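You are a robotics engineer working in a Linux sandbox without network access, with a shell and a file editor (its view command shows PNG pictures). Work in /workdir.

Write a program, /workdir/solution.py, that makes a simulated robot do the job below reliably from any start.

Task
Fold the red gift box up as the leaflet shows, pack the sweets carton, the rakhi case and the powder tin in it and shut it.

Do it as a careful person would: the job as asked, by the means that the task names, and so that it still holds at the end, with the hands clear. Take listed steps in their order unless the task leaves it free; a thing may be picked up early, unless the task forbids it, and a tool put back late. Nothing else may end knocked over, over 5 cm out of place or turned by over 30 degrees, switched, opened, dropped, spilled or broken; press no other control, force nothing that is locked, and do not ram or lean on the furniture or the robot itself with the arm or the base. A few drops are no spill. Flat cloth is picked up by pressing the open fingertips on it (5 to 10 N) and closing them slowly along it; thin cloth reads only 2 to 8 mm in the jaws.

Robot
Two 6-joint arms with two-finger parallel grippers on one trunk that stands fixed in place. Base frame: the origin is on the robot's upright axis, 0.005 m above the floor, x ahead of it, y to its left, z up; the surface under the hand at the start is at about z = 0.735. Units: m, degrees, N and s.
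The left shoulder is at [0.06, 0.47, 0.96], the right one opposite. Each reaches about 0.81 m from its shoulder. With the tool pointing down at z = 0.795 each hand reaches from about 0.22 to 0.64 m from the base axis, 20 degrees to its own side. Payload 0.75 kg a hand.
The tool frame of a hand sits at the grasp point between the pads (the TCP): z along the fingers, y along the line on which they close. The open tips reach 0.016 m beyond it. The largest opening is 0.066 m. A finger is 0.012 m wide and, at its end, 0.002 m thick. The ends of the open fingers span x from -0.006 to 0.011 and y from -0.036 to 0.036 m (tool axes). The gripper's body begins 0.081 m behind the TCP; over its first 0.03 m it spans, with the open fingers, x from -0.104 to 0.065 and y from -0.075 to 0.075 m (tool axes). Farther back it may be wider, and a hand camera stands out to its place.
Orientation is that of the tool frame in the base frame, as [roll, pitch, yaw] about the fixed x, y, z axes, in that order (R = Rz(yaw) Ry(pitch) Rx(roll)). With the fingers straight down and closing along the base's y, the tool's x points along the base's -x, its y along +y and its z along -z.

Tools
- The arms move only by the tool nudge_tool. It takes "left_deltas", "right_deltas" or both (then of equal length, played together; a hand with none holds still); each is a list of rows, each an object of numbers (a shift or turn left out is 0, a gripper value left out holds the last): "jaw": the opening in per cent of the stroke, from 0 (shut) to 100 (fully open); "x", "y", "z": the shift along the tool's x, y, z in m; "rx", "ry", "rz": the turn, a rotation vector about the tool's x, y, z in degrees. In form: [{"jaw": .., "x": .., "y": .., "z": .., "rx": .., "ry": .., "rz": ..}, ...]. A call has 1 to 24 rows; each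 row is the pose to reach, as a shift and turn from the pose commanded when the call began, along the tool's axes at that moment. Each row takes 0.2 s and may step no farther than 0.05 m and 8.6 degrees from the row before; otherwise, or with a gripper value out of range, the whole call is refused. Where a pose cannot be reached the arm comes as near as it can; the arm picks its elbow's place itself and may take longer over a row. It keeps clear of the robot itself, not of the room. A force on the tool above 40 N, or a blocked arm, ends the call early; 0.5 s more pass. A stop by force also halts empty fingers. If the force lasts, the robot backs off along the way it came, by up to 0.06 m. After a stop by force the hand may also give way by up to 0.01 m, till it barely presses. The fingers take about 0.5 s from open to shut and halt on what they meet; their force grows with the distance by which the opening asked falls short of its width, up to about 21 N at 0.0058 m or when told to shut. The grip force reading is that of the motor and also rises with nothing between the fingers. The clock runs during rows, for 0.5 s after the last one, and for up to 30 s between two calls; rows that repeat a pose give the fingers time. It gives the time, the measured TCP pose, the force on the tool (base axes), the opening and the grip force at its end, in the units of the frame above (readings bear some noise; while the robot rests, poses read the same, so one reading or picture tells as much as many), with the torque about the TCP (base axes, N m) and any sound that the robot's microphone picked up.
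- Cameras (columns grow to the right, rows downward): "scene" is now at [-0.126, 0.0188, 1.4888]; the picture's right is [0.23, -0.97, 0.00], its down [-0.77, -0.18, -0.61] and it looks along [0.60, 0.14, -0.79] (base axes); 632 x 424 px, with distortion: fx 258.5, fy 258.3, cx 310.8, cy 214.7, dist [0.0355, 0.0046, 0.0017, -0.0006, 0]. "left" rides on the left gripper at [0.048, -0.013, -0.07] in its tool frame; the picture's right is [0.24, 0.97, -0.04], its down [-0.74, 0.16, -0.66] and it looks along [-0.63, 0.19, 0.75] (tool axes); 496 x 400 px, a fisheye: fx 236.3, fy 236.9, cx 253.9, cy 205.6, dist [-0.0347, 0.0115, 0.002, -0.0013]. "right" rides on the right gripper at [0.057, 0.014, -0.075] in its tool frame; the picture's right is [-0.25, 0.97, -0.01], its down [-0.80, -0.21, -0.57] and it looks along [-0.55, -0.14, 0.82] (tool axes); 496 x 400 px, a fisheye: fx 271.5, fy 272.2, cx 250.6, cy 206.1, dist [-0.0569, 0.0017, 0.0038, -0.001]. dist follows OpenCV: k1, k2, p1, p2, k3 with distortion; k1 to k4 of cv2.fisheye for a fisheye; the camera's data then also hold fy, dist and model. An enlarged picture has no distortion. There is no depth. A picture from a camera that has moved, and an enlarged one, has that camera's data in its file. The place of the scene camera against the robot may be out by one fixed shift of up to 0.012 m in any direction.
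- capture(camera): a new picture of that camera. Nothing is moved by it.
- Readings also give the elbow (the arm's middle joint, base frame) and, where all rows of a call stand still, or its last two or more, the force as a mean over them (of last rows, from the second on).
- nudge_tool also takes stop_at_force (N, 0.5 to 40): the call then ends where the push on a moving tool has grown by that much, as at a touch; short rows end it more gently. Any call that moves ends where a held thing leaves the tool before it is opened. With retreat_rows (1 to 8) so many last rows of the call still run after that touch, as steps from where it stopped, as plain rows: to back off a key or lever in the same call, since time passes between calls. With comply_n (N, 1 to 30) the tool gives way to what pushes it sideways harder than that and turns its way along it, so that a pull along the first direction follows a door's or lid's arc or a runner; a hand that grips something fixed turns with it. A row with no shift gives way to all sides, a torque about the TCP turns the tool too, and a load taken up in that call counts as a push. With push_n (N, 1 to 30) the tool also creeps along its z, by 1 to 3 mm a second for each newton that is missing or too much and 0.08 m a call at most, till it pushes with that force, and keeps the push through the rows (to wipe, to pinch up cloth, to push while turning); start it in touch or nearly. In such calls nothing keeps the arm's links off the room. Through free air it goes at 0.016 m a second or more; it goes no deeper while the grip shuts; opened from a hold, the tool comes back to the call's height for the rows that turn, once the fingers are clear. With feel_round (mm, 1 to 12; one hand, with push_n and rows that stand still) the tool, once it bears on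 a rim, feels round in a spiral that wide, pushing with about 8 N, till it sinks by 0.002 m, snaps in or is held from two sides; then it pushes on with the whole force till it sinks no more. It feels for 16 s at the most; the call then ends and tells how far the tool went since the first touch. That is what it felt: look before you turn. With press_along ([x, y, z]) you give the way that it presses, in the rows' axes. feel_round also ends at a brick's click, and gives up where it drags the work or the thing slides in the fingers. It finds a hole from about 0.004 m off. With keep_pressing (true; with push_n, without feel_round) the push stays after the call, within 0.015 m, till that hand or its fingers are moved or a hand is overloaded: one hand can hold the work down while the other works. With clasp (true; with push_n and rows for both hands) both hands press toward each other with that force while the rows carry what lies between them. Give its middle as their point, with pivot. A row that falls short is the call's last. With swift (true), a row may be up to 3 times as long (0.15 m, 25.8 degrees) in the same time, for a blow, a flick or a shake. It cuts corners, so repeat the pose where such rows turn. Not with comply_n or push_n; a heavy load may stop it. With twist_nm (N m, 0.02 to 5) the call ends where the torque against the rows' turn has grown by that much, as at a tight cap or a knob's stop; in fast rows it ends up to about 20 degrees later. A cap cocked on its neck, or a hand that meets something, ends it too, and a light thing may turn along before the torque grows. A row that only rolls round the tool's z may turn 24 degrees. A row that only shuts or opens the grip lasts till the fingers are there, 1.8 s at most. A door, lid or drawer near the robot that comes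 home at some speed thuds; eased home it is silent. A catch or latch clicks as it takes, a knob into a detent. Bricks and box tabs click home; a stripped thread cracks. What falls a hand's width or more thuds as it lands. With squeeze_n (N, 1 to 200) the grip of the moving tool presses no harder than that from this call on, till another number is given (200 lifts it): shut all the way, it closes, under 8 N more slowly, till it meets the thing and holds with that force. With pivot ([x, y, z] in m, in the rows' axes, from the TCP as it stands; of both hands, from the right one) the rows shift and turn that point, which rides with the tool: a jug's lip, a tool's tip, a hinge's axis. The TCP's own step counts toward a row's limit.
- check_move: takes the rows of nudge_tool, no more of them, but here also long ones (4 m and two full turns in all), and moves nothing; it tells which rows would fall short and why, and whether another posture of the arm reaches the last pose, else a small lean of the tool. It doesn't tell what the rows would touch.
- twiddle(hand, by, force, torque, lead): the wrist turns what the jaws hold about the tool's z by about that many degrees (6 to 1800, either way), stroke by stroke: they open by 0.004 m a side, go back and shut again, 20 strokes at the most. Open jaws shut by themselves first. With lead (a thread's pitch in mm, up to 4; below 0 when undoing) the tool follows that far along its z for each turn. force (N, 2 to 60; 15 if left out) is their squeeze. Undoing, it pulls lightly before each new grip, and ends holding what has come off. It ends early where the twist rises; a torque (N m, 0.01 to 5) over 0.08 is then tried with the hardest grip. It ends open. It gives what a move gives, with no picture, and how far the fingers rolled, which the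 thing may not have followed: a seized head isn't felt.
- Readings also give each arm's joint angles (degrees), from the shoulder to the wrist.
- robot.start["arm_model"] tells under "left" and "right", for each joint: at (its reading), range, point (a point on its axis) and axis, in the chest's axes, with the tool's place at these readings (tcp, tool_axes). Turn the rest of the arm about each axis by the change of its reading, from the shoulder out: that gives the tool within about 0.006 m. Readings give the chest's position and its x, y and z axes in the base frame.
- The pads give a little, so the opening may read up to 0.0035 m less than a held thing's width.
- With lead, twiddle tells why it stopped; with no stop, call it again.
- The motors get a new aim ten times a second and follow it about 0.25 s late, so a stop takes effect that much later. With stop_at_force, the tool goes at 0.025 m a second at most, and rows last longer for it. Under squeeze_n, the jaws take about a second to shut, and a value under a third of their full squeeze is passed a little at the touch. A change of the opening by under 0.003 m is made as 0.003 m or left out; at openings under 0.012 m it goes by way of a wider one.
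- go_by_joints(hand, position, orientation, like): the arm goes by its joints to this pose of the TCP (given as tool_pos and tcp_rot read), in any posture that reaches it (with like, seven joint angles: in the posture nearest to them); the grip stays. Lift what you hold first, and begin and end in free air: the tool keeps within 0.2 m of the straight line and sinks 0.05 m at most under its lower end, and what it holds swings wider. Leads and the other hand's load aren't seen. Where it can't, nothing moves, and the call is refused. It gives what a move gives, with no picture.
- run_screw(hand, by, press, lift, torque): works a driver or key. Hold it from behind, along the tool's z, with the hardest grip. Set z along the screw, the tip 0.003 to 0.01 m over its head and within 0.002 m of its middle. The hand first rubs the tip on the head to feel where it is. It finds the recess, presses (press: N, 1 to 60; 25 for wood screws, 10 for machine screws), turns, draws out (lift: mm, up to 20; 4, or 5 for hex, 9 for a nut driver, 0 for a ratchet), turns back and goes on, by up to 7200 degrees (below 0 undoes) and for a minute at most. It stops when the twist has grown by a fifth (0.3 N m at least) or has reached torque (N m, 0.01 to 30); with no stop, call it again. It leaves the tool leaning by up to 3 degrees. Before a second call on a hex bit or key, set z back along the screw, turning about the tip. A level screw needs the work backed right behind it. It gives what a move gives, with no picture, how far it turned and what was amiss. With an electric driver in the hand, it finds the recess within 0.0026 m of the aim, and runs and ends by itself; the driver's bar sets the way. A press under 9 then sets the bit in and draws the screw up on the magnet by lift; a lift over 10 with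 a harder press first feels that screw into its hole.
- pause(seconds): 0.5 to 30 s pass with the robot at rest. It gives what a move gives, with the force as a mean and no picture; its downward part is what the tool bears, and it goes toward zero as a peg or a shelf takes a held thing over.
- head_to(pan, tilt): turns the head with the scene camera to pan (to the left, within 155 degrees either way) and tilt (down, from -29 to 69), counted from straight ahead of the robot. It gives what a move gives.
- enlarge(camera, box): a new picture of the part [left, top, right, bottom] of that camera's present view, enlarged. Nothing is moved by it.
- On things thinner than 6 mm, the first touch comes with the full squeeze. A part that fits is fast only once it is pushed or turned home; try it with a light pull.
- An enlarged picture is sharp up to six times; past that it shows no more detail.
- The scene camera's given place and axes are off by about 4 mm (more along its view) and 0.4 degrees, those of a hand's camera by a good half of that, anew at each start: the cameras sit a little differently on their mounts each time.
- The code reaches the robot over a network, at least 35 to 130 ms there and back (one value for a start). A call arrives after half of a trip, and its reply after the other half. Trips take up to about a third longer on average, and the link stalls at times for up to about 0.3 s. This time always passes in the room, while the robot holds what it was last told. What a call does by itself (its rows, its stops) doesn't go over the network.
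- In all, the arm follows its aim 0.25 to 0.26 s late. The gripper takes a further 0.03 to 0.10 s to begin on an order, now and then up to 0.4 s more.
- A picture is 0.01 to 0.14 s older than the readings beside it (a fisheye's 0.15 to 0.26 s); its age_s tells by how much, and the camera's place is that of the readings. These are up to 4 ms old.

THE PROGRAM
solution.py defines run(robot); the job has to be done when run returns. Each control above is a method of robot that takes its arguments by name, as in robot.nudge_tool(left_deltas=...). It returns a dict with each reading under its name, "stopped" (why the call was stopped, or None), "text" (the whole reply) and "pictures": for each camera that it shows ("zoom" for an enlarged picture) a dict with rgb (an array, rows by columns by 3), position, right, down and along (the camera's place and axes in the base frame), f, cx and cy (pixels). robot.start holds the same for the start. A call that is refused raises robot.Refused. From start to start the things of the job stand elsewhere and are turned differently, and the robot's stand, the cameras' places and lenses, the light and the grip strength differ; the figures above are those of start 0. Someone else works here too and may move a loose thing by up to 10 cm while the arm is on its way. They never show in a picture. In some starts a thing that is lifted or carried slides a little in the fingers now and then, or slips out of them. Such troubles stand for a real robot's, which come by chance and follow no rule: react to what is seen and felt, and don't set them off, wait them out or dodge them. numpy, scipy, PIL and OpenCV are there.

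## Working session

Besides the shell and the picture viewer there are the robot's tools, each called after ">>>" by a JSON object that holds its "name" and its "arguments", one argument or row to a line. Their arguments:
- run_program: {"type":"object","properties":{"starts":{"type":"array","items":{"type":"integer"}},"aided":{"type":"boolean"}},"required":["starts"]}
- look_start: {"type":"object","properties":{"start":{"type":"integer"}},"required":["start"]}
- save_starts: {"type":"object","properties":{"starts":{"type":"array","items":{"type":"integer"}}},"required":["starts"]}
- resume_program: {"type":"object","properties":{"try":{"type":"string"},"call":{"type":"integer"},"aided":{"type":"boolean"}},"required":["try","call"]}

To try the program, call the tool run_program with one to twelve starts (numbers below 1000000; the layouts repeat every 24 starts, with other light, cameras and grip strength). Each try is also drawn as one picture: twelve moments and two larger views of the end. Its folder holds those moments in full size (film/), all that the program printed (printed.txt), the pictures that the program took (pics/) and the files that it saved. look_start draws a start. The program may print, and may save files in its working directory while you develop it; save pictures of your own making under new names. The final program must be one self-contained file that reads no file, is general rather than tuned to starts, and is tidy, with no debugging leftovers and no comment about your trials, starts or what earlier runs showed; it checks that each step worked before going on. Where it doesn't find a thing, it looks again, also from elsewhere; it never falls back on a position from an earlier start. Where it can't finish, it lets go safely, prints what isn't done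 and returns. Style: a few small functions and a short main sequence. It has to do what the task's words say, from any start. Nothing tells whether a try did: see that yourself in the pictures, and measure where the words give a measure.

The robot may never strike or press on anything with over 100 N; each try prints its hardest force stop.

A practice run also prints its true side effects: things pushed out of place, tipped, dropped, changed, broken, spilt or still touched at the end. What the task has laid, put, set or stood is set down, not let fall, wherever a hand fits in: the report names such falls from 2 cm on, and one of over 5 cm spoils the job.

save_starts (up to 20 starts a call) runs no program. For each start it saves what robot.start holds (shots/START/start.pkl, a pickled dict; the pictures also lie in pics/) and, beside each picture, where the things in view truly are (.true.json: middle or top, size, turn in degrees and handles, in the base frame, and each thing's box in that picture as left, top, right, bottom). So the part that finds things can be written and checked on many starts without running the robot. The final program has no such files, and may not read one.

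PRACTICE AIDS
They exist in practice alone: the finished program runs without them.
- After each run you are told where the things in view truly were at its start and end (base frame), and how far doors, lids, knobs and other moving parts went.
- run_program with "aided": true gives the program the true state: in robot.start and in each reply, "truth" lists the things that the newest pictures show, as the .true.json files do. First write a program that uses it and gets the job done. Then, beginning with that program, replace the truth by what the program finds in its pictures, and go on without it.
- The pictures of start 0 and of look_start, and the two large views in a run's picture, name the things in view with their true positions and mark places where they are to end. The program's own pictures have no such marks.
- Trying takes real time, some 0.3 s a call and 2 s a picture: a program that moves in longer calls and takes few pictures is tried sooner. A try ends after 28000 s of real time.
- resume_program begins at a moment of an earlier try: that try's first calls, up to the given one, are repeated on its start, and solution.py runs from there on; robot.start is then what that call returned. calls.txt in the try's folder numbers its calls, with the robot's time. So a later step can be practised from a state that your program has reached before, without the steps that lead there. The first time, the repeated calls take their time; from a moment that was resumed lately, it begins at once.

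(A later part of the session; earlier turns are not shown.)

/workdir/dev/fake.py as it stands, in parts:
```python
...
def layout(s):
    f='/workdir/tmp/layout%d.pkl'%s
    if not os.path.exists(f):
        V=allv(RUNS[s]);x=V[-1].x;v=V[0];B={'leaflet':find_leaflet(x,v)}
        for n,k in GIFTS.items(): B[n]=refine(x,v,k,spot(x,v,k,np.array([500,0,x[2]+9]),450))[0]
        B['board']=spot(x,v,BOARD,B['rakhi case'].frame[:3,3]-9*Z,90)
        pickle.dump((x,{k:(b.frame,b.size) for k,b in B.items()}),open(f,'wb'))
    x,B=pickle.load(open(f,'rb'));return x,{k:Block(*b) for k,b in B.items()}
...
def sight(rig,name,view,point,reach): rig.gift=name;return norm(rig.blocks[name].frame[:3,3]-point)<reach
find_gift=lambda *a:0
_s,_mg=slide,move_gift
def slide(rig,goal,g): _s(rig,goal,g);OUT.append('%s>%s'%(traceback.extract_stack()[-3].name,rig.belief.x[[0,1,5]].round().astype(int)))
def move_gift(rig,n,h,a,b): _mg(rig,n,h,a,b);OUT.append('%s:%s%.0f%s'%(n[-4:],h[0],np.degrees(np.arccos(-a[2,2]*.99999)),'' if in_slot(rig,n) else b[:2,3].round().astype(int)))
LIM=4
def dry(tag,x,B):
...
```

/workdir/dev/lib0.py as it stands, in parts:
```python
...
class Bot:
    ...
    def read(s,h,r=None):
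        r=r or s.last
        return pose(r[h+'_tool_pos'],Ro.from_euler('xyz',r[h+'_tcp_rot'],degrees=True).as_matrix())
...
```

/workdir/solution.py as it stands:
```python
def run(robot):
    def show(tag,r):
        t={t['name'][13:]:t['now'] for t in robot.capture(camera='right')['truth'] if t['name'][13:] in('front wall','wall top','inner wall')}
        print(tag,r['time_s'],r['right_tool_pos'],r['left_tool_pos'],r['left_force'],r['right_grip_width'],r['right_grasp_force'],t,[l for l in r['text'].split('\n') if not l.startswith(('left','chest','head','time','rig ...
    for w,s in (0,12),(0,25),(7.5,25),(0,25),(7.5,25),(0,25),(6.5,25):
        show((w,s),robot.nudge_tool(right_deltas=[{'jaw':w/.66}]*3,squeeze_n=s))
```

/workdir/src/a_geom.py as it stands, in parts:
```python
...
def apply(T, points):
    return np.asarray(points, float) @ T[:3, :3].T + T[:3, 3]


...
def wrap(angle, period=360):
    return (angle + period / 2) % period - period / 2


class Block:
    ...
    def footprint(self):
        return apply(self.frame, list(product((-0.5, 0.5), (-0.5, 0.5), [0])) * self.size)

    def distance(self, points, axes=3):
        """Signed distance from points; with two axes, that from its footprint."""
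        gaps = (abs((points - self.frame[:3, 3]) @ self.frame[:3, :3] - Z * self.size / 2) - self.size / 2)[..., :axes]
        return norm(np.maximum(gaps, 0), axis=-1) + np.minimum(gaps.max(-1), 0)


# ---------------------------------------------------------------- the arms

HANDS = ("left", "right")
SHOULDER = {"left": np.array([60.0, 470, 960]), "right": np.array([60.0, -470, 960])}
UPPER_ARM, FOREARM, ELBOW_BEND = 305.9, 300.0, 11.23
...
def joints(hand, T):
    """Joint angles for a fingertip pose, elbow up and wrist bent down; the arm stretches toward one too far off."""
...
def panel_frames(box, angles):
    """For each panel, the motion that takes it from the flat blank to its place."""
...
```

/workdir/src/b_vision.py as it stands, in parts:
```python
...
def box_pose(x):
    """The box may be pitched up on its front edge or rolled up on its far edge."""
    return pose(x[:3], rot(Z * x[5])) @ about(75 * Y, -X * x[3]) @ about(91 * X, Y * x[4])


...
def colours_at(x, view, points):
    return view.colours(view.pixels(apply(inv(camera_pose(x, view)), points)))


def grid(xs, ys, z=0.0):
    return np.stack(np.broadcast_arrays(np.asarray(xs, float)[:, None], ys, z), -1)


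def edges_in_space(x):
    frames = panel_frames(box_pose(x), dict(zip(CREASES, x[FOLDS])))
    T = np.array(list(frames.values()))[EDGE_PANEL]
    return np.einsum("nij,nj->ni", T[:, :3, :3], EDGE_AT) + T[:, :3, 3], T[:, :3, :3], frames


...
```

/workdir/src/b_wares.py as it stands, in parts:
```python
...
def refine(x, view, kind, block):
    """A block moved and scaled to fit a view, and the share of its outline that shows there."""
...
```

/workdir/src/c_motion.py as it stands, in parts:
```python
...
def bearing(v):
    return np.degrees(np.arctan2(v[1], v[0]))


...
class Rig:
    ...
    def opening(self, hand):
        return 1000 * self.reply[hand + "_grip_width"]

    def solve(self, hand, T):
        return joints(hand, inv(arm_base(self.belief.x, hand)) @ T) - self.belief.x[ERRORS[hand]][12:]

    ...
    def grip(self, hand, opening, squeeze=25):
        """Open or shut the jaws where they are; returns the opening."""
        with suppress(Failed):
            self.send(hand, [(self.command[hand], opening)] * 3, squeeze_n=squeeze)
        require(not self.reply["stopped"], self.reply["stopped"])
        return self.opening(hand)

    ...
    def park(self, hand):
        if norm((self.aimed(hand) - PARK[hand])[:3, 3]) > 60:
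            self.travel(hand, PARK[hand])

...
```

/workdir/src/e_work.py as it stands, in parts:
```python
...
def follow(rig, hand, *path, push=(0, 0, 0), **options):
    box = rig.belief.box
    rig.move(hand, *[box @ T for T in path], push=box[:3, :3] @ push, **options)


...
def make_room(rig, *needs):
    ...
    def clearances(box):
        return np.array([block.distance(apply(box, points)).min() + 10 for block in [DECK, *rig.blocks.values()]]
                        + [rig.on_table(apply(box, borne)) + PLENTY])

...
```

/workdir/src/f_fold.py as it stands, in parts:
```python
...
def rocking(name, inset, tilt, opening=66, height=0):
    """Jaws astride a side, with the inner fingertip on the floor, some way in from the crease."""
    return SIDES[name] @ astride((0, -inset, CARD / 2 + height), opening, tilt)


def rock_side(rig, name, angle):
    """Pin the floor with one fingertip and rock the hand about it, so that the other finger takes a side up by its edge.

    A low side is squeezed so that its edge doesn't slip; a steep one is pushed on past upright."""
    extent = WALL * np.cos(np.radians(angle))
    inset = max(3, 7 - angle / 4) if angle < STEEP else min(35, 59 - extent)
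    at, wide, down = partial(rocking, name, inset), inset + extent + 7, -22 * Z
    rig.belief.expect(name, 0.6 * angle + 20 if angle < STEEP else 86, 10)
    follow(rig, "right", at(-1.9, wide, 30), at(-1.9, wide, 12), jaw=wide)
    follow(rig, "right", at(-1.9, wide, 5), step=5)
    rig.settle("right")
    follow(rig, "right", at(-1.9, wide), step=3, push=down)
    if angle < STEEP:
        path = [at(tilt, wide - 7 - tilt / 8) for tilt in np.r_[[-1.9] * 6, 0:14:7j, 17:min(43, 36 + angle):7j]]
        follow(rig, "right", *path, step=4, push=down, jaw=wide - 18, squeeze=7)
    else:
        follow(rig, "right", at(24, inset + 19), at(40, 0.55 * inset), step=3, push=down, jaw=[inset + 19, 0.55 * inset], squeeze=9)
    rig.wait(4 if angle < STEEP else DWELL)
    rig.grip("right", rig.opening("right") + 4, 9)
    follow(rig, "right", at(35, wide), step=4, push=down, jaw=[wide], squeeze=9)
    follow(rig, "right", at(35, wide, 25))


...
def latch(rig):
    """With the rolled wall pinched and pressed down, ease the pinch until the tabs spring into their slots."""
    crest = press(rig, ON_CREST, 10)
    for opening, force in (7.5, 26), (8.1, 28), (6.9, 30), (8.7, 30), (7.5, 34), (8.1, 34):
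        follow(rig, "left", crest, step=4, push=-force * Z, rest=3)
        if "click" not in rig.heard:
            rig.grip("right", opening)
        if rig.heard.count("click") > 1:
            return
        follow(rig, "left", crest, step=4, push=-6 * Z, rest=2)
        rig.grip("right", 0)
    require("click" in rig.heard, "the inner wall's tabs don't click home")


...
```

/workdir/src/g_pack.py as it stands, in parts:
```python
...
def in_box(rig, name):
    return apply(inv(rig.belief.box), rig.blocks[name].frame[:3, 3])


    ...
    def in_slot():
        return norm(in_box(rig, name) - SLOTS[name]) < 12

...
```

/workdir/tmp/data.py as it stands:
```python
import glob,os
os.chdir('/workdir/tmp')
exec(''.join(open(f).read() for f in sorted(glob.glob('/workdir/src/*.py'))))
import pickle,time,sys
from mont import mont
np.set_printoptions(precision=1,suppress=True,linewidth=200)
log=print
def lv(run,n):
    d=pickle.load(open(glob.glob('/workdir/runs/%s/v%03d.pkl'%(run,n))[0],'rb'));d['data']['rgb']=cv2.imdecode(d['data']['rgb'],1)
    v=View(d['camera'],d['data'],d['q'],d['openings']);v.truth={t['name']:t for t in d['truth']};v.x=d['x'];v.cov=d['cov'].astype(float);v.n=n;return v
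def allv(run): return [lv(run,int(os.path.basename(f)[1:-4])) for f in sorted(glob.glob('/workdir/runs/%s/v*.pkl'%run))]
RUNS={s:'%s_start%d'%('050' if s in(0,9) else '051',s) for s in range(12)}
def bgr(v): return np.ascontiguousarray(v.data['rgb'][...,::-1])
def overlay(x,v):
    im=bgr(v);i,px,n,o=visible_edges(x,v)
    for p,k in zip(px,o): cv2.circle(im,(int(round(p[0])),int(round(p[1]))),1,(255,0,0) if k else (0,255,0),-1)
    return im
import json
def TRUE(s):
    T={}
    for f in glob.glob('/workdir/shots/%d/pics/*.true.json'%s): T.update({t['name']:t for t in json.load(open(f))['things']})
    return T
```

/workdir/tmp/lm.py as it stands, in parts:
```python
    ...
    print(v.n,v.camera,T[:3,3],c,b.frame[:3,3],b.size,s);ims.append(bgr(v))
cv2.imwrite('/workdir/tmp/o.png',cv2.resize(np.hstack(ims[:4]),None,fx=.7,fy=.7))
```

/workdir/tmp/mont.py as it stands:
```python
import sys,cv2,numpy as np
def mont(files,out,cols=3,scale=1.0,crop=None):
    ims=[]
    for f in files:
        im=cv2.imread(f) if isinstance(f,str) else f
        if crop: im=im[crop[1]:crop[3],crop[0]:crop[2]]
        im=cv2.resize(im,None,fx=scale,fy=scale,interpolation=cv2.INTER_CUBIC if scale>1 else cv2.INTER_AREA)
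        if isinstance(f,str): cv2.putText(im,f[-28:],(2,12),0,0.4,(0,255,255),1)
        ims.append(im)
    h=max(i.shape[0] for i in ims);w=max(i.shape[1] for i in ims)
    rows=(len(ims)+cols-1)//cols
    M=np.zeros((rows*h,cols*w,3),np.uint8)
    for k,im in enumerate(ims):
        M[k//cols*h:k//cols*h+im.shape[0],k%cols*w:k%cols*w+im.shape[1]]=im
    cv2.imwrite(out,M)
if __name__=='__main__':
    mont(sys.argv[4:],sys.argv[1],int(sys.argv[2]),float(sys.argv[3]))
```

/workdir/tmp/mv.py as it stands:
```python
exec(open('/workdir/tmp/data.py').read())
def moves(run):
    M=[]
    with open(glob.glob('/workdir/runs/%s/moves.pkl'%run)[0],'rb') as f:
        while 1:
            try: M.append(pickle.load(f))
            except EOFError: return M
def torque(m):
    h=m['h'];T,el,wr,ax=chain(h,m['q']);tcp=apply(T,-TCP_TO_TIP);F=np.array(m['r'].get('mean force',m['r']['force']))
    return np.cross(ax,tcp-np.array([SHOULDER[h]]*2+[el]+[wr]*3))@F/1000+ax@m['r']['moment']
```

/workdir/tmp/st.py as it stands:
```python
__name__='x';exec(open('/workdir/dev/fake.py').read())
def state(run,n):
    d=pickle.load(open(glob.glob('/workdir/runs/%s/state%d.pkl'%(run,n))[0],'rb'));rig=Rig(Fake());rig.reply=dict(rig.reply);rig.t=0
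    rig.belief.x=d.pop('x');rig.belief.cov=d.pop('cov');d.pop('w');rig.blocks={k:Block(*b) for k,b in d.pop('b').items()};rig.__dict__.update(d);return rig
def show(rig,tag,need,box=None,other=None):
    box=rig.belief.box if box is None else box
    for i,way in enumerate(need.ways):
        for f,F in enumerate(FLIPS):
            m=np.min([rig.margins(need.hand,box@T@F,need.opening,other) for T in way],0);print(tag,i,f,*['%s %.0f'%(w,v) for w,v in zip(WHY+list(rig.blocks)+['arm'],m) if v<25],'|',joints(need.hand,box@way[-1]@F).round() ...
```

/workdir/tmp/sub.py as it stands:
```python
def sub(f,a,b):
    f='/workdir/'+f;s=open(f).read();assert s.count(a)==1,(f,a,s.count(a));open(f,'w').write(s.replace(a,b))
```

```bash
cd /workdir && python3 - <<'E'
exec(open('/workdir/tmp/sub.py').read())
sub('src/f_fold.py','''    for opening, force in (7.5, 26), (8.1, 28), (6.9, 30), (8.7, 30), (7.5, 34), (8.1, 34):
        follow(rig, "left", crest, step=4, push=-force * Z, rest=3)
        if "click" not in rig.heard:
            rig.grip("right", opening)
        if rig.heard.count("click") > 1:
            return
        follow(rig, "left", crest, step=4, push=-6 * Z, rest=2)
        rig.grip("right", 0)
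''','''    for force, opening in product((26, 30, 20, 33), (7, 7.5, 6.5)):
        follow(rig, "left", crest, step=4, push=-force * Z, rest=3)
        rig.grip("right", opening)
        if rig.heard.count("click") > 1:
            return
        rig.grip("right", 0)
''')
sub('src/f_fold.py','np.r_[[-1.9] * 6, 0:14:7j, 17:min(43, 36 + angle):7j]','np.r_[-1.9, -1.9:-0.1:10j, 2:14:5j, 17:min(43, 36 + angle):7j]')
sub('src/f_fold.py','rig.grip("right", rig.opening("right") + 4, 9)','rig.grip("right", rig.opening("right") + 4, 9)')
sub('src/a_geom.py','''        return norm(np.maximum(gaps, 0), axis=-1) + np.minimum(gaps.max(-1), 0)
''','''        return norm(np.maximum(gaps, 0), axis=-1) + np.minimum(gaps.max(-1), 0)

    def clearance(self, points):
        """How far some points keep from it, or how far they would shove it aside."""
        over = apply(inv(self.frame), points)[:, 2] > self.size[2] + 5
        return np.where(over, self.distance(points), self.distance(points, 2)).min()
''')
sub('src/e_work.py','block.distance(apply(box, points)).min() + 10','block.clearance(apply(box, points)) + 10')
s=open('dev/fake.py').read()
s=s.replace("find_gift=lambda *a:0","find_gift=lambda rig,n:setattr(rig,'gift',n) or [rig.park(h) for h in HANDS]")
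s=s.replace("'' if in_slot(rig,n) else","'' if norm(in_box(rig,n)-SLOTS[n])<12 else")
s=s.replace("_s,_mg=","_refine=refine\ndef refine(x,v,k,b): return _refine(x,v,k,b) if v else (b,1)\nlikeliest=lambda *a:(0,0);Rig.overview=lambda r:None\n_s,_mg=")
open('dev/fake.py','w').write(s)
E
(OMP_NUM_THREADS=1 python3 dev/fake.py 0 1 2 3 4 5 > tmp/f1.txt 2>&1 &  OMP_NUM_THREADS=1 python3 dev/fake.py 6 7 8 9 10 11 > tmp/f2.txt 2>&1; wait); cat tmp/f1.txt tmp/f2.txt | sed 's/  */ /g'
```

```text
0 [ 388 -143 10] raise_sides>[ 406 -164 10] bring_in_left>[ 385 -207 5] lock_front>[ 399 -213 -9] raise_back>[ 434 -194 -10] rton:l0[300 -40] rton:r0 case:l0[280 -20] case:r0 tin:l0[280 20] tin:r0 t=895 cpu=29
 l q35 press/approach/travel 2; r q2lo bend/crease/withdraw 1; r arm turn_ears/bend/crease -17; l q35 turn_ears/park/travel 2; l BOX lock_front/park/travel 3; l BOX turn_ears/park/travel 0; l BOX crease_lid/park/travel 0
1 [362 -76 -30] raise_sides>[401 -77 -18] bring_in_left>[ 368 -178 -9] turn_ears>[ 368 -177 -9] raise_back>[ 381 -138 -1] rton:l0[320 0] rton:r0 case:l0[320 0] case:r0 tin:l0[320 0] tin:r0 t=854 cpu=28
 l BOX lock_front/park/travel 2; l BOX turn_ears/park/travel 1; r BOX pack/move_gift/move_gift 2
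2 [ 389 -145 -21] raise_sides>[ 397 -155 -16] bring_in_left>[ 375 -191 -11] raise_back>[ 437 -207 -12] rton:l0[300 -40] rton:r0 case:l0[280 -20] case:r0 tin:l0[280 -40] tin:r12 tuck>[ 456 -207 -12] t=857 cpu=28
 l BOX lock_front/park/travel 3; l BOX crease_lid/park/travel 0
3 [ 375 -228 13] raise_sides>[ 397 -228 15] lock_front>[ 415 -232 -6] raise_back>[ 442 -216 -13] rton:l0[300 -40] rton:r0 case:l0[300 -40] case:r0 tin:l12[280 -40] tin:r12 t=891 cpu=27
 r q4 calibrate/travel 1; r q4 raise_sides/rock_side 1; r q4 raise_sides/rock_side/grip 3; r q2lo bend/crease/withdraw 0; r q4 turn_ears/bend/crease 1; l q4 lock_front/raise_front/take_inner_wall -2; l BOX turn_ears/park/travel 0; l BOX crease_lid/park/travel 0
4 [ 358 -169 4] raise_sides>[ 404 -169 5] bring_in_left>[ 374 -195 5] lock_front>[ 389 -199 -10] raise_back>[ 435 -203 -11] rton:l0[280 -40] rton:r0 case:l0[260 -40] case:r0 tin:l0[320 20] tin:r12 tuck>[ 455 -204 -11] t=913 cpu=31
 r q4 calibrate/travel 2; l q35 press/approach/travel 2; r q2lo bend/crease/withdraw 2; l q35 turn_ears/park/travel 2; l BOX lock_front/park/travel 2; l BOX turn_ears/park/travel 0; l BOX crease_lid/park/travel 0
5 [457 -98 20] raise_sides>[ 456 -177 -12] bring_in_left>[ 440 -229 23] turn_ears>[ 471 -232 43] raise_front>[ 460 -199 32] lock_front>[ 461 -180 28] turn_ears>[ 464 -194 22] raise_back>[ 452 -194 -6] pack>[ 461 -188 -6] rton:l0[320 -20] rton:r0 case:l0[320 -20] case:r0 tin:l0[320 0] tin:r12 tuck>[ 454 -185 -2] t=972 cpu=38
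 r q1 raise_sides/rock_side -66; r q1 raise_sides/rock_side/grip -66; r q2lo turn_ears/bend/crease 3; r q1 turn_ears/bend/crease -23; r q1 bend/crease/grip -23; r q1 bend/crease/withdraw -42; r q2lo bend/approach/travel -10; r arm turn_ears/bend/crease -15; l q4 lock_front/raise_front/take_inner_wall -14; l BOX turn_ears/park/travel 1; l BOX crease_lid/park/travel 0
6 [ 383 -213 -42] raise_sides>[ 424 -211 -24] bring_in_left>[ 391 -210 -14] raise_back>[ 306 -275 8] rton:r40[ 280 -100] rton:r0 case:l12[280 -20] case:r25 tin:l0[280 -40] tin:r12 tuck>[ 319 -279 -10] t=881 cpu=29
 r q4 calibrate/travel -9; l BOX lock_front/park/travel 3; l BOX turn_ears/park/travel 0; l BOX crease_lid/park/travel 1; r q1 move_gift/move_gift/travel -30; r q1 pack/move_gift/move_gift -59; r q1 move_gift/move_gift/grip -59; r q1 move_gift/move_gift/carry -22; r BOX move_gift/move_gift/carry 2; r BOX move_gift/move_gift/grip -1
7 [ 367 -302 15] raise_sides>[ 404 -295 11] bring_in_left>[ 369 -260 4] lock_front>[ 376 -253 -9] turn_ears>[ 370 -254 -8] raise_back>[ 411 -168 -6] rton:r25[ 420 -160] rton:r0 case:r25 tin:r40[400 -20] tin:r0 t=905 cpu=29
 r q4 calibrate/travel -8; r q4 raise_sides/rock_side -14; r q4 raise_sides/rock_side/grip -5; r q4 raise_sides/approach/travel -8; r arm turn_ears/bend/crease -5; l BOX lock_front/park/travel 1; l BOX turn_ears/park/travel 0
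8 [ 392 -196 -14] raise_sides>[ 398 -261 -16] bring_in_left>[ 356 -257 -2] lock_front>[ 371 -255 -9] turn_ears>[ 359 -248 -5] raise_back>[ 329 -288 1] rton:l12[340 -80] rton:r0 case:l12[320 -60] case:r0 tin:r12 tuck>[ 335 -287 -7] t=905 cpu=29
 r q4 calibrate/travel 1; l q35 press/approach/travel 1; r arm turn_ears/bend/crease -16; l q35 turn_ears/park/travel 1; l BOX lock_front/park/travel 2; l BOX turn_ears/park/travel 0; r q35 bend/approach/travel 3; l BOX crease_lid/park/travel 1
9 [ 403 -357 -12] bring_in_left>[ 354 -286 7] turn_ears>[ 374 -322 12] raise_front>[ 350 -286 2] lock_front>[ 394 -246 -8] turn_ears>[ 398 -244 -5] rton:l12[500 100] rton:r40[ 540 -200] rton:r12 case:r25 tin:r12 tuck>[ 405 -240 -5] t=908 cpu=30
 r q4 calibrate/travel -7; r arm bend/approach/travel -2; r arm turn_ears/bend 4; r arm turn_ears/bend/crease -13; r arm bend/crease/grip -11; l arm turn_ears/park/travel -14; l q1 lock_front/raise_front -21; l q1 lock_front/raise_front/crease -22; l q2lo lock_front/raise_front/crease -10; l BOX lock_front/park/travel 2; l BOX turn_ears/park/travel 0; l BOX crease_lid/park/travel 0; r q1 move_gift/move_gift/travel -18; r q1 pack/move_gift/move_gift -47; r q1 move_gift/move_gift/grip -47; r q1 move_gift/move_gift/carry -15; r BOX move_gift/move_gift/carry -2; r BOX move_gift/move_gift/grip -2; r BOX pack/move_gift/move_gift -8
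10 [ 421 -151 -11] bring_in_left>[ 383 -201 -12] raise_back>[ 421 -184 -8] rton:l0[300 0] rton:r0 case:l0[300 -40] case:r0 tin:l0[300 -40] tin:r12 t=835 cpu=28
 l BOX lock_front/park/travel 3; l BOX turn_ears/park/travel 0
11 [ 453 -258 -6] bring_in_left>[ 409 -240 2] lock_front>[ 414 -235 -6] turn_ears>[ 420 -221 2] raise_back>[ 424 -185 -9] rton:r25[ 420 -180] rton:r0 case:l12[440 0] case:r12 tin:l40[440 0] tin:r12 t=923 cpu=33
 l q35 press/approach/travel 1; l q35 turn_ears/press 3; r q2lo bend/crease/withdraw -1; r arm turn_ears/bend/crease -17; l q35 turn_ears/park/travel 1; l BOX lock_front/park/travel 1; l BOX turn_ears/park/travel 0; r BOX move_gift/move_gift/grip 3
```

```bash
cd /workdir && cat > tmp/plan.py <<'E'
__name__='x';exec(open('/workdir/dev/fake.py').read())
def canvas(): return np.full((270,450,3),255,np.uint8)
P=lambda p:np.int32(np.c_[(450-np.atleast_2d(p)[:,1])*.37,(780-np.atleast_2d(p)[:,0])*.37])
def draw(im,x,B,col=(0,0,255),only=False):
    if not only:
        for n,b in B.items(): cv2.polylines(im,[P(b.footprint()[[0,1,3,2]])],1,(90,90,90))
        cv2.line(im,tuple(P([186,450,0])[0]),tuple(P([186,-800,0])[0]),(0,0,0))
        h=cv2.convexHull(np.float32(np.r_[edges_in_space(x)[0],B['board'].footprint(),B['leaflet'].footprint()][:,:2]))[:,0];cv2.polylines(im,[P(h)],1,(0,200,0))
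        for hd,r in(('right',585),('left',585),('left',760)): cv2.circle(im,tuple(P(SHOULDER[hd])[0]),int(r*.37),(255,180,120))
    for n,T in panel_frames(box_pose(x),dict(zip(CREASES,x[FOLDS]))).items(): cv2.polylines(im,[P(apply(T,PANELS[n][1]))],1,col)
if sys.argv[0].endswith('plan.py'):
  ims=[]
  for s in range(12):
    x,B=layout(s);im=canvas();draw(im,x,B);cv2.putText(im,str(s),(5,20),0,.7,(0,0,0),2);im[:,-1]=0;im[-1]=0;ims.append(im)
  cv2.imwrite('/workdir/tmp/o.png',np.vstack([np.hstack(ims[i:i+3]) for i in range(0,12,3)]))
E
python3 tmp/plan.py
```

```text
(no output)
```

View /workdir/tmp/o.png

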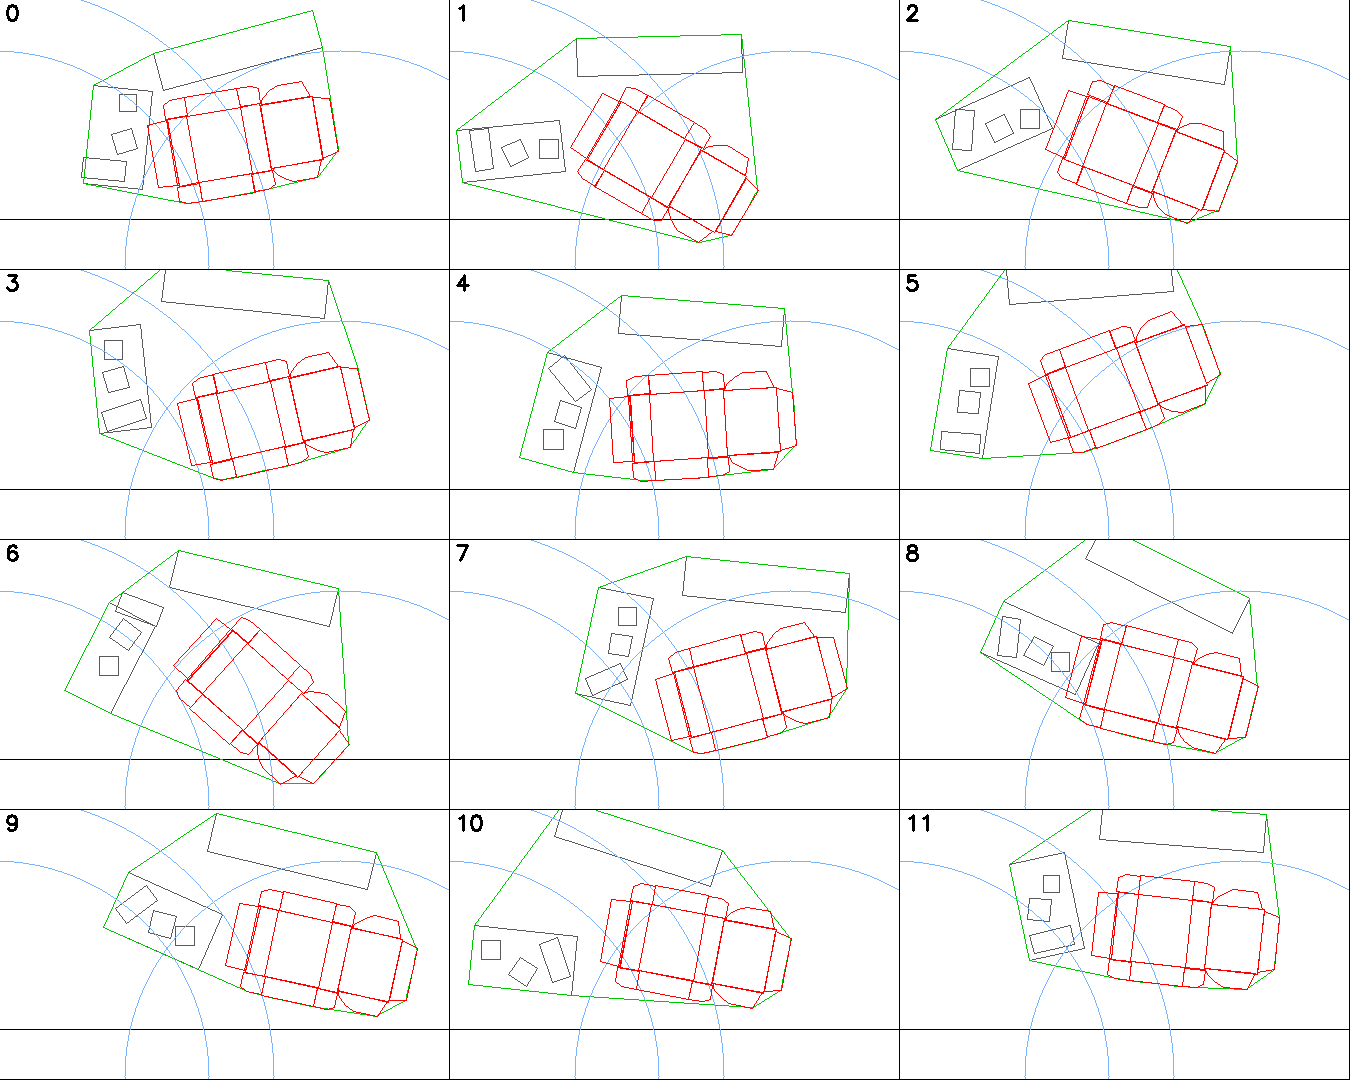

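```bash
cd /workdir && cat > tmp/tab.py <<'E'
exec(open('/workdir/tmp/plan.py').read())
ims=[]
for s in range(12):
    x,B=layout(s);v=lv(RUNS[s],min(int(os.path.basename(f)[1:-4]) for f in glob.glob('/workdir/runs/%s/v*.pkl'%RUNS[s])))
    pts=grid(780-np.arange(270)/.37,450-np.arange(450)/.37,x[2]);im=np.ascontiguousarray(colours_at(x,v,pts)[...,::-1].clip(0,255).astype(np.uint8))
    draw(im,x,B);cv2.putText(im,str(s),(5,20),0,.7,(0,0,0),2);ims.append(im)
cv2.imwrite('/workdir/tmp/o.png',np.vstack([np.hstack(ims[i:i+3]) for i in range(0,12,3)]))
E
python3 tmp/tab.py
```

```text
(no output)
```

View /workdir/tmp/o.png

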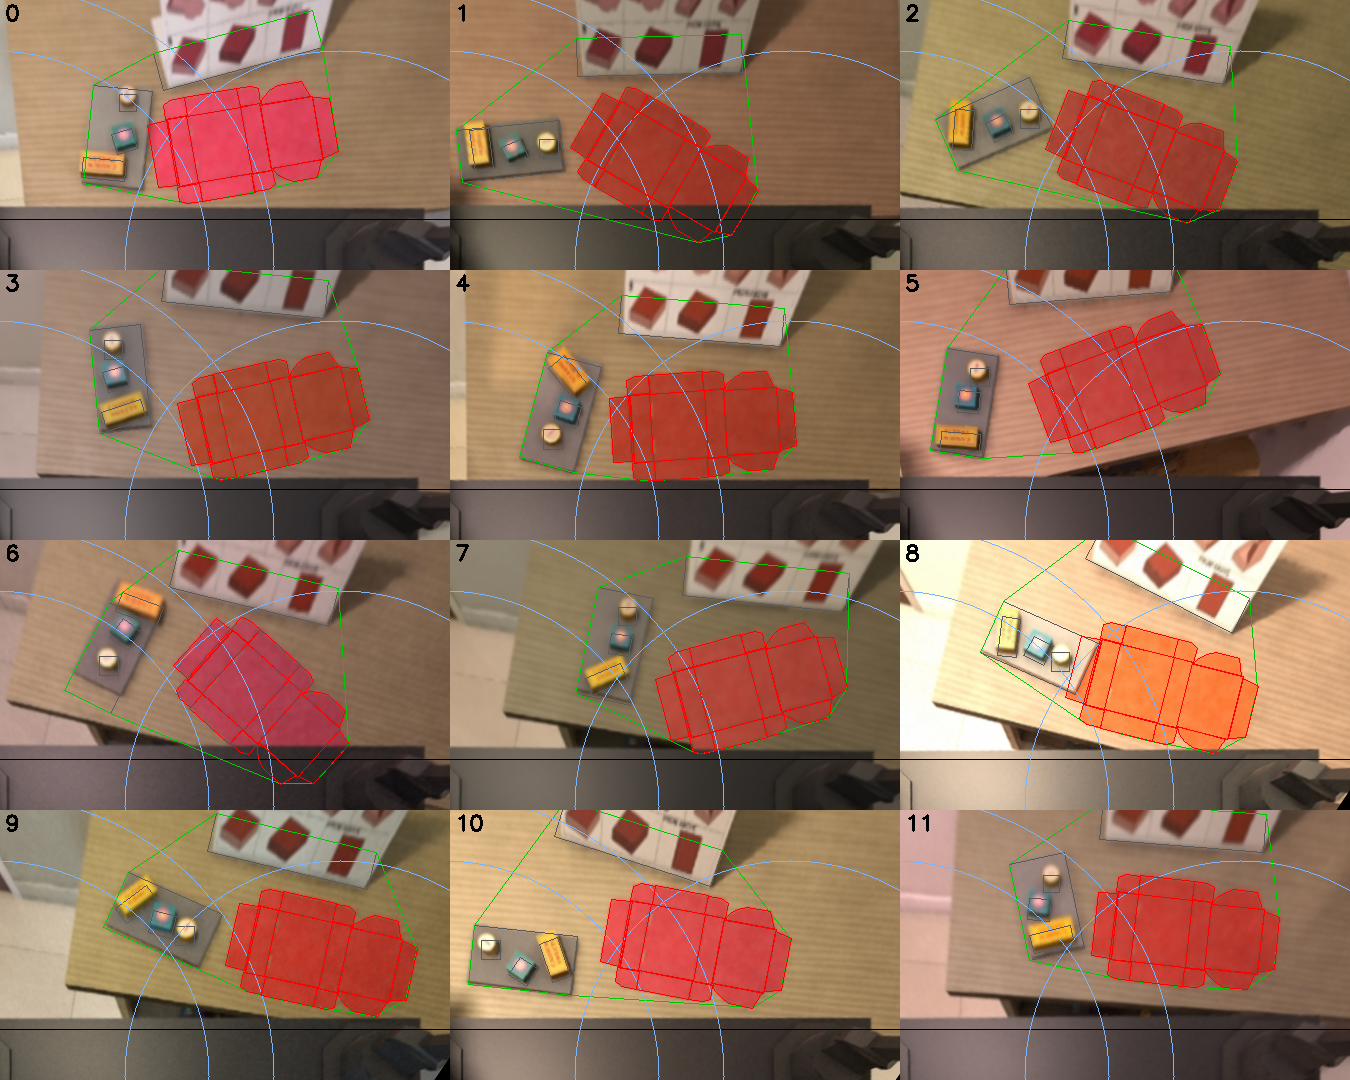

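```bash
cd /workdir && cat > tmp/d5.py <<'E'
exec(open('/workdir/tmp/st.py').read())
_r=rock_side
def rock_side(rig,n,a):
    TIGHT.clear();_r(rig,n,a);print(n,round(a),rig.belief.x[[0,1,2,5]],TIGHT,[rig.solve('right',rig.belief.box@rocking(n,7,t))[:3] for t in(0,40)])
STEPS=STEPS[:2]
for s in 5,7: dry(s,*layout(s))
E
OMP_NUM_THREADS=1 python3 tmp/d5.py | cut -c1-330
```

```text
near side 0 [457.2 -98.  741.2  20.3] {} [array([49.7, 35.8, 98.5]), array([42.6, 62.7, 49.9])]
near side 20 [457.2 -98.  741.2  20.3] {('r', 'q1', 'raise_sides/rock_side/rock_side'): -1, ('r', 'q1', 'rock_side/rock_side/grip'): -1} [array([49.7, 35.8, 98.5]), array([42.6, 62.7, 49.9])]
near side 32 [457.2 -98.  741.2  20.3] {('r', 'q1', 'raise_sides/rock_side/rock_side'): -5, ('r', 'q1', 'rock_side/rock_side/grip'): -5} [array([49.7, 35.8, 98.5]), array([42.6, 62.7, 49.9])]
near side 39 [457.2 -98.  741.2  20.3] {('r', 'q1', 'raise_sides/rock_side/rock_side'): -8, ('r', 'q1', 'rock_side/rock_side/grip'): -8} [array([49.7, 35.8, 98.5]), array([42.6, 62.7, 49.9])]
near side 44 [457.2 -98.  741.2  20.3] {('r', 'q1', 'raise_sides/rock_side/rock_side'): -66, ('r', 'q1', 'rock_side/rock_side/grip'): -66} [array([49.7, 35.8, 98.5]), array([42.6, 62.7, 49.9])]
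far side 0 [ 456.5 -177.2  741.2  -12.5] {} [array([27.8, 60.3, 48.8]), array([39.3, 44.1, 89. ])]
far side 20 [ 456.5 -177.2  741.2  -12.5] {} [array([27.8, 60.3, 48.8]), array([39.3, 44.1, 89. ])]
far side 32 [ 456.5 -177.2  741.2  -12.5] {} [array([27.8, 60.3, 48.8]), array([39.3, 44.1, 89. ])]
far side 39 [ 456.5 -177.2  741.2  -12.5] {} [array([27.8, 60.3, 48.8]), array([39.3, 44.1, 89. ])]
far side 44 [ 456.5 -177.2  741.2  -12.5] {} [array([27.8, 60.3, 48.8]), array([39.3, 44.1, 89. ])]
5 [457 -98  20] raise_sides>[ 456 -177  -12] t=256 cpu=2
     
far side 0 [ 367.1 -302.4  740.3   14.7] {('r', 'q4', 'raise_sides/rock_side/rock_side'): -13, ('r', 'q4', 'rock_side/rock_side/grip'): -5} [array([24.7, 39.3, 91.7]), array([ 29.4,  27.2, 127.3])]
far side 20 [ 367.1 -302.4  740.3   14.7] {('r', 'q4', 'raise_sides/rock_side/rock_side'): -14} [array([24.7, 39.3, 91.7]), array([ 29.4,  27.2, 127.3])]
far side 32 [ 367.1 -302.4  740.3   14.7] {('r', 'q4', 'raise_sides/rock_side/rock_side'): -14} [array([24.7, 39.3, 91.7]), array([ 29.4,  27.2, 127.3])]
far side 39 [ 367.1 -302.4  740.3   14.7] {('r', 'q4', 'raise_sides/rock_side/rock_side'): -14} [array([24.7, 39.3, 91.7]), array([ 29.4,  27.2, 127.3])]
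far side 44 [ 367.1 -302.4  740.3   14.7] {('r', 'q4', 'raise_sides/rock_side/rock_side'): -14} [array([24.7, 39.3, 91.7]), array([ 29.4,  27.2, 127.3])]
near side 0 [ 403.8 -294.6  740.3   11. ] {} [array([ 34.2,  17.3, 137.3]), array([ 26.2,  36.9, 104.8])]
near side 20 [ 403.8 -294.6  740.3   11. ] {} [array([ 34.2,  17.3, 137.3]), array([ 26.2,  36.9, 104.8])]
near side 32 [ 403.8 -294.6  740.3   11. ] {} [array([ 34.2,  17.3, 137.3]), array([ 26.2,  36.9, 104.8])]
near side 39 [ 403.8 -294.6  740.3   11. ] {} [array([ 34.2,  17.3, 137.3]), array([ 26.2,  36.9, 104.8])]
near side 44 [ 403.8 -294.6  740.3   11. ] {} [array([ 34.2,  17.3, 137.3]), array([ 26.2,  36.9, 104.8])]
7 [ 367 -302   15] raise_sides>[ 404 -295   11] t=268 cpu=2
     
```

```bash
cd /workdir && for r in 056 057; do ./lg $r | awk '/take_inner/{f=1} f' | head -16 | cut -c1-150; echo; done; cat > tmp/mv4.py <<'E'
exec(open('/workdir/tmp/mv.py').read())
for run in ('066_start8','066_start9'):
  for m in moves(run):
    if m['h']=='left' and ('raise_front' in m['fn'] or 'take_inner_wall' in m['fn']): print(m['n'],m['q'],joints('left',m['cmd'])[1].round(1),m['r']['force'],m['r']['grip_width'])
E
python3 tmp/mv4.py | sed 's/  */ /g'
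```

```text
 grip take_inner_wall r 0 [-98.6 -22.5 23.8] [-97.6 -22.5 24. ] w1.0 F21.1 [1 1 5]
 grip take_inner_wall l 0 [-31.9 154.9 78.3] [-31.3 154.2 79.3] w1.4 F13.0 [-12 10 4]
 look 281 0.78 [ 414.4 -239.1 -5.1] (419, -237, 737, -5, 1) front 2/8.0 rim 3/15.0 inner 46/24.8
 look 284 0.81 [ 414. -238.9 -5. ] (419, -237, 737, -5, 0) front 3/7.9 rim 3/15.0 inner 46/25.2
 wait [-37.5 -38.8 1. ] [ -37.4 -104.9 1.4] w66.1 F0.0 [ 3 2 18]
 292 peak {front 65, rim -5, inner -6} (417, -234, 736, -4, 0)
 look 297 0.82 [ 412. -236.3 -3.6] (417, -234, 736, -4, 0) front 35/34.8 rim -2/1.4 inner 7/2.1
 look 300 0.81 [ 411.8 -236.4 -3.6] (417, -234, 736, -4, 0) rim -4/1.4 inner 7/2.1
 !! 309 stopped in row 1 (right hand) the held thing left the tool; the commanded pose is now the measured one
MISHAP stopped in row 1 (right hand) the held thing left the tool; the commanded pose is now the measured one [lock_front, grip2, grip, send]
== saved 309 mishap t=524
 310 end {front 22, rim 18, inner 34, back 0, fs 66, ffe 84, fbe -1, ns 66, nfe 84} (440, -323, 736, 15, 0)

 grip take_inner_wall r 0 [-98.9 -23. 23.6] [-98. -23. 23.8] w1.0 F21.0 [0 1 5]
 grip take_inner_wall l 0 [-31.5 154.6 78.9] [-31. 153.9 80. ] w1.4 F12.9 [-9 7 5]
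 look 281 0.75 [ 416.1 -238. -5.5] (421, -236, 737, -5, 0) front 3/8.0 rim 2/15.0 inner 45/24.5
 look 284 0.8 [ 416.1 -238. -5.4] (421, -236, 736, -5, 0) front 3/7.9 rim 2/15.0 inner 45/25.0
 wait [-36.7 -38.9 1. ] [ -36.9 -105. 1.1] w66.1 F0.1 [ 5 3 16]
 292 peak {front 66, rim -3, inner -10} (419, -234, 736, -4, 0)
 look 297 0.82 [ 413.6 -236.1 -4.3] (418, -234, 736, -4, 0) front 36/35.4 rim -1/3.7 inner 8/1.5
 look 300 0.84 [ 413.6 -236. -4.3] (418, -234, 736, -4, 0) rim -2/3.7 inner 9/1.5
 . l [-67. 214.5 29.6] [-62. 191.7 49. ] w30.4 F0.0 [0 1 4]
 302 {front 35, rim 4, inner 2, fs 80, ns 78, nfe 85} (418, -234, 736, -4, 0)
 . l [-65.2 175.4 30.5] [-60.3 152.7 49.7] w30.1 F0.0 [-7 11 4]
 304 {front 39, rim 4, inner 2, fs 80, ns 78, nfe 85} (418, -234, 736, -4, 0)
 . l [-65.8 140.1 54.2] [-60.8 117.5 73.5] w30.1 F0.0 [-8 13 3]
 306 {front 60, rim 6, inner 4, fs 80, ns 78, nfe 85} (418, -234, 736, -4, 0)
 . l [-65.5 111.2 72.2] [-60.5 88.5 91.3] w30.1 F0.0 [-9 15 2]
 308 {front 80, rim 6, inner 4, fs 79, ns 77, nfe 87} (418, -234, 736, -4, 0)

241 [-46.1 41.5 96.8 -97.7 47.2 7.9] 40.9 [-5.6, 6.7, 3.5] 0.0556
242 [-50.4 47.7 83.1 -94.1 43.4 -1.8] 47.4 [-6.4, 8.0, 4.1] 0.0556
243 [-50.1 47.4 81.5 -91.4 43.7 -5. ] 45.2 [0.8, -0.8, -6.8] 0.0221
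244 [-50. 47.3 81.1 -91.7 44. -4.3] 45.2 [4.4, -5.2, -5.6] 0.0011
247 [-60.4 47.1 79.5 -47.6 22.6 -29.8] 46.9 [1.6, -1.0, 4.6] 0.0011
256 [-63.9 59.1 45.3 -9. 60. -69.6] 58.6 [-3.2, 8.1, 2.9] 0.0011
257 [-63.7 55.8 45.8 -13.6 53.7 -67.1] 54.7 [-9.0, 18.2, -0.5] 0.0011
260 [-61.9 47. 69.8 -25.3 33. -54.1] 43.8 [10.5, -18.9, -9.4] 0.0011
261 [-61.9 46.5 70. -25.6 33. -53.8] 43.8 [7.8, -14.8, -5.3] 0.026
262 [-60.6 35.8 79.7 -26. 34.5 -52.6] 33.4 [5.4, -11.8, -4.3] 0.026
278 [-36.7 54.1 71. -68.7 65.5 -6.6] 53.8 [-7.7, 7.0, 4.1] 0.0555
279 [-42.3 59.9 58.9 -68.2 63.2 -14.4] 59.7 [-10.4, 10.2, 4.0] 0.0555
280 [-42.2 60.4 56.1 -66.9 64.1 -17. ] 59.9 [-2.8, 2.9, 2.2] 0.0217
281 [-42.4 60.4 56. -67.2 64. -16.2] 59.9 [6.4, -4.0, 1.1] 0.0015
284 [-51.2 52.5 69.6 -45.8 39.1 -10.8] 50.5 [9.7, -10.8, -0.8] 0.0011
294 [-57.4 62.8 39.5 -9.2 64.7 -48. ] 62.3 [-11.5, 18.3, 2.2] 0.0011
295 [-57.2 59.6 40.1 -17.4 60.7 -45. ] 58.5 [-8.6, 15.2, -1.7] 0.0011
298 [-54.1 51.4 62.6 -31. 44.6 -29. ] 48.6 [13.6, -19.9, -9.9] 0.0011
299 [-53.6 50.8 62.7 -31.2 44.5 -28.2] 48.6 [10.4, -14.4, -5.9] 0.0262
300 [-51.2 41.5 70.6 -31.6 47.2 -26.6] 39.4 [9.6, -12.2, -3.8] 0.0262
```

```bash
cd /workdir && cat > tmp/g.py <<'E'
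exec(open('/workdir/tmp/data.py').read())
for s in range(12):
    T=TRUE(s);o=[]
    for n in GIFTS:
        c=1000*np.array(T[n]['centre']);o.append(n[-4:]+' '+' '.join('%s%.0f/%.0f'%(h[0],norm((c-SHOULDER[h])[:2]),abs(wrap(T[n]['yaw']-bearing(c-SHOULDER[h]),180 if 'cart' in n else 90))) for h in HANDS))
    print(s,*o,T['sweets carton']['size'],T['rakhi case']['size'],T['powder tin']['size'])
E
python3 tmp/g.py
```

```text
0 rton l400/45 r693/18 case l492/29 r675/45  tin l575/42 r726/43 [0.114, 0.054, 0.02] [0.056, 0.056, 0.017] [0.046, 0.046, 0.018]
1 rton l325/26 r890/63 case l359/32 r804/43  tin l424/33 r725/41 [0.109, 0.051, 0.021] [0.053, 0.053, 0.017] [0.047, 0.047, 0.018]
2 rton l413/24 r834/68 case l471/27 r751/35  tin l546/27 r696/19 [0.11, 0.052, 0.022] [0.056, 0.056, 0.018] [0.048, 0.048, 0.018]
3 rton l484/24 r668/47 case l538/38 r737/42  tin l599/42 r790/42 [0.114, 0.054, 0.019] [0.057, 0.057, 0.018] [0.047, 0.047, 0.02]
4 rton l556/78 r733/15 case l478/28 r685/11  tin l403/1 r692/25 [0.113, 0.053, 0.02] [0.057, 0.057, 0.019] [0.048, 0.048, 0.019]
5 rton l316/58 r796/15 case l419/24 r818/20  tin l493/15 r824/18 [0.107, 0.051, 0.019] [0.056, 0.056, 0.017] [0.048, 0.048, 0.018]
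6 rton l665/73 r761/24 case l586/2 r742/3  tin l494/33 r732/42 [0.117, 0.055, 0.018] [0.057, 0.057, 0.019] [0.047, 0.047, 0.019]
7 rton l561/15 r611/59 case l650/36 r642/33  tin l717/28 r684/33 [0.104, 0.049, 0.019] [0.052, 0.052, 0.018] [0.047, 0.047, 0.02]
8 rton l560/27 r776/60 case l581/15 r689/10  tin l605/34 r623/24 [0.105, 0.05, 0.02] [0.058, 0.058, 0.017] [0.046, 0.046, 0.019]
9 rton l610/13 r721/77 case l620/34 r634/27  tin l646/35 r564/23 [0.102, 0.048, 0.019] [0.059, 0.059, 0.017] [0.05, 0.05, 0.02]
10 rton l436/63 r712/45 case l357/3 r777/13  tin l366/17 r879/15 [0.109, 0.051, 0.02] [0.056, 0.056, 0.019] [0.045, 0.045, 0.021]
11 rton l572/27 r624/49 case l603/34 r701/32  tin l679/33 r725/27 [0.113, 0.054, 0.021] [0.056, 0.056, 0.017] [0.044, 0.044, 0.019]
```

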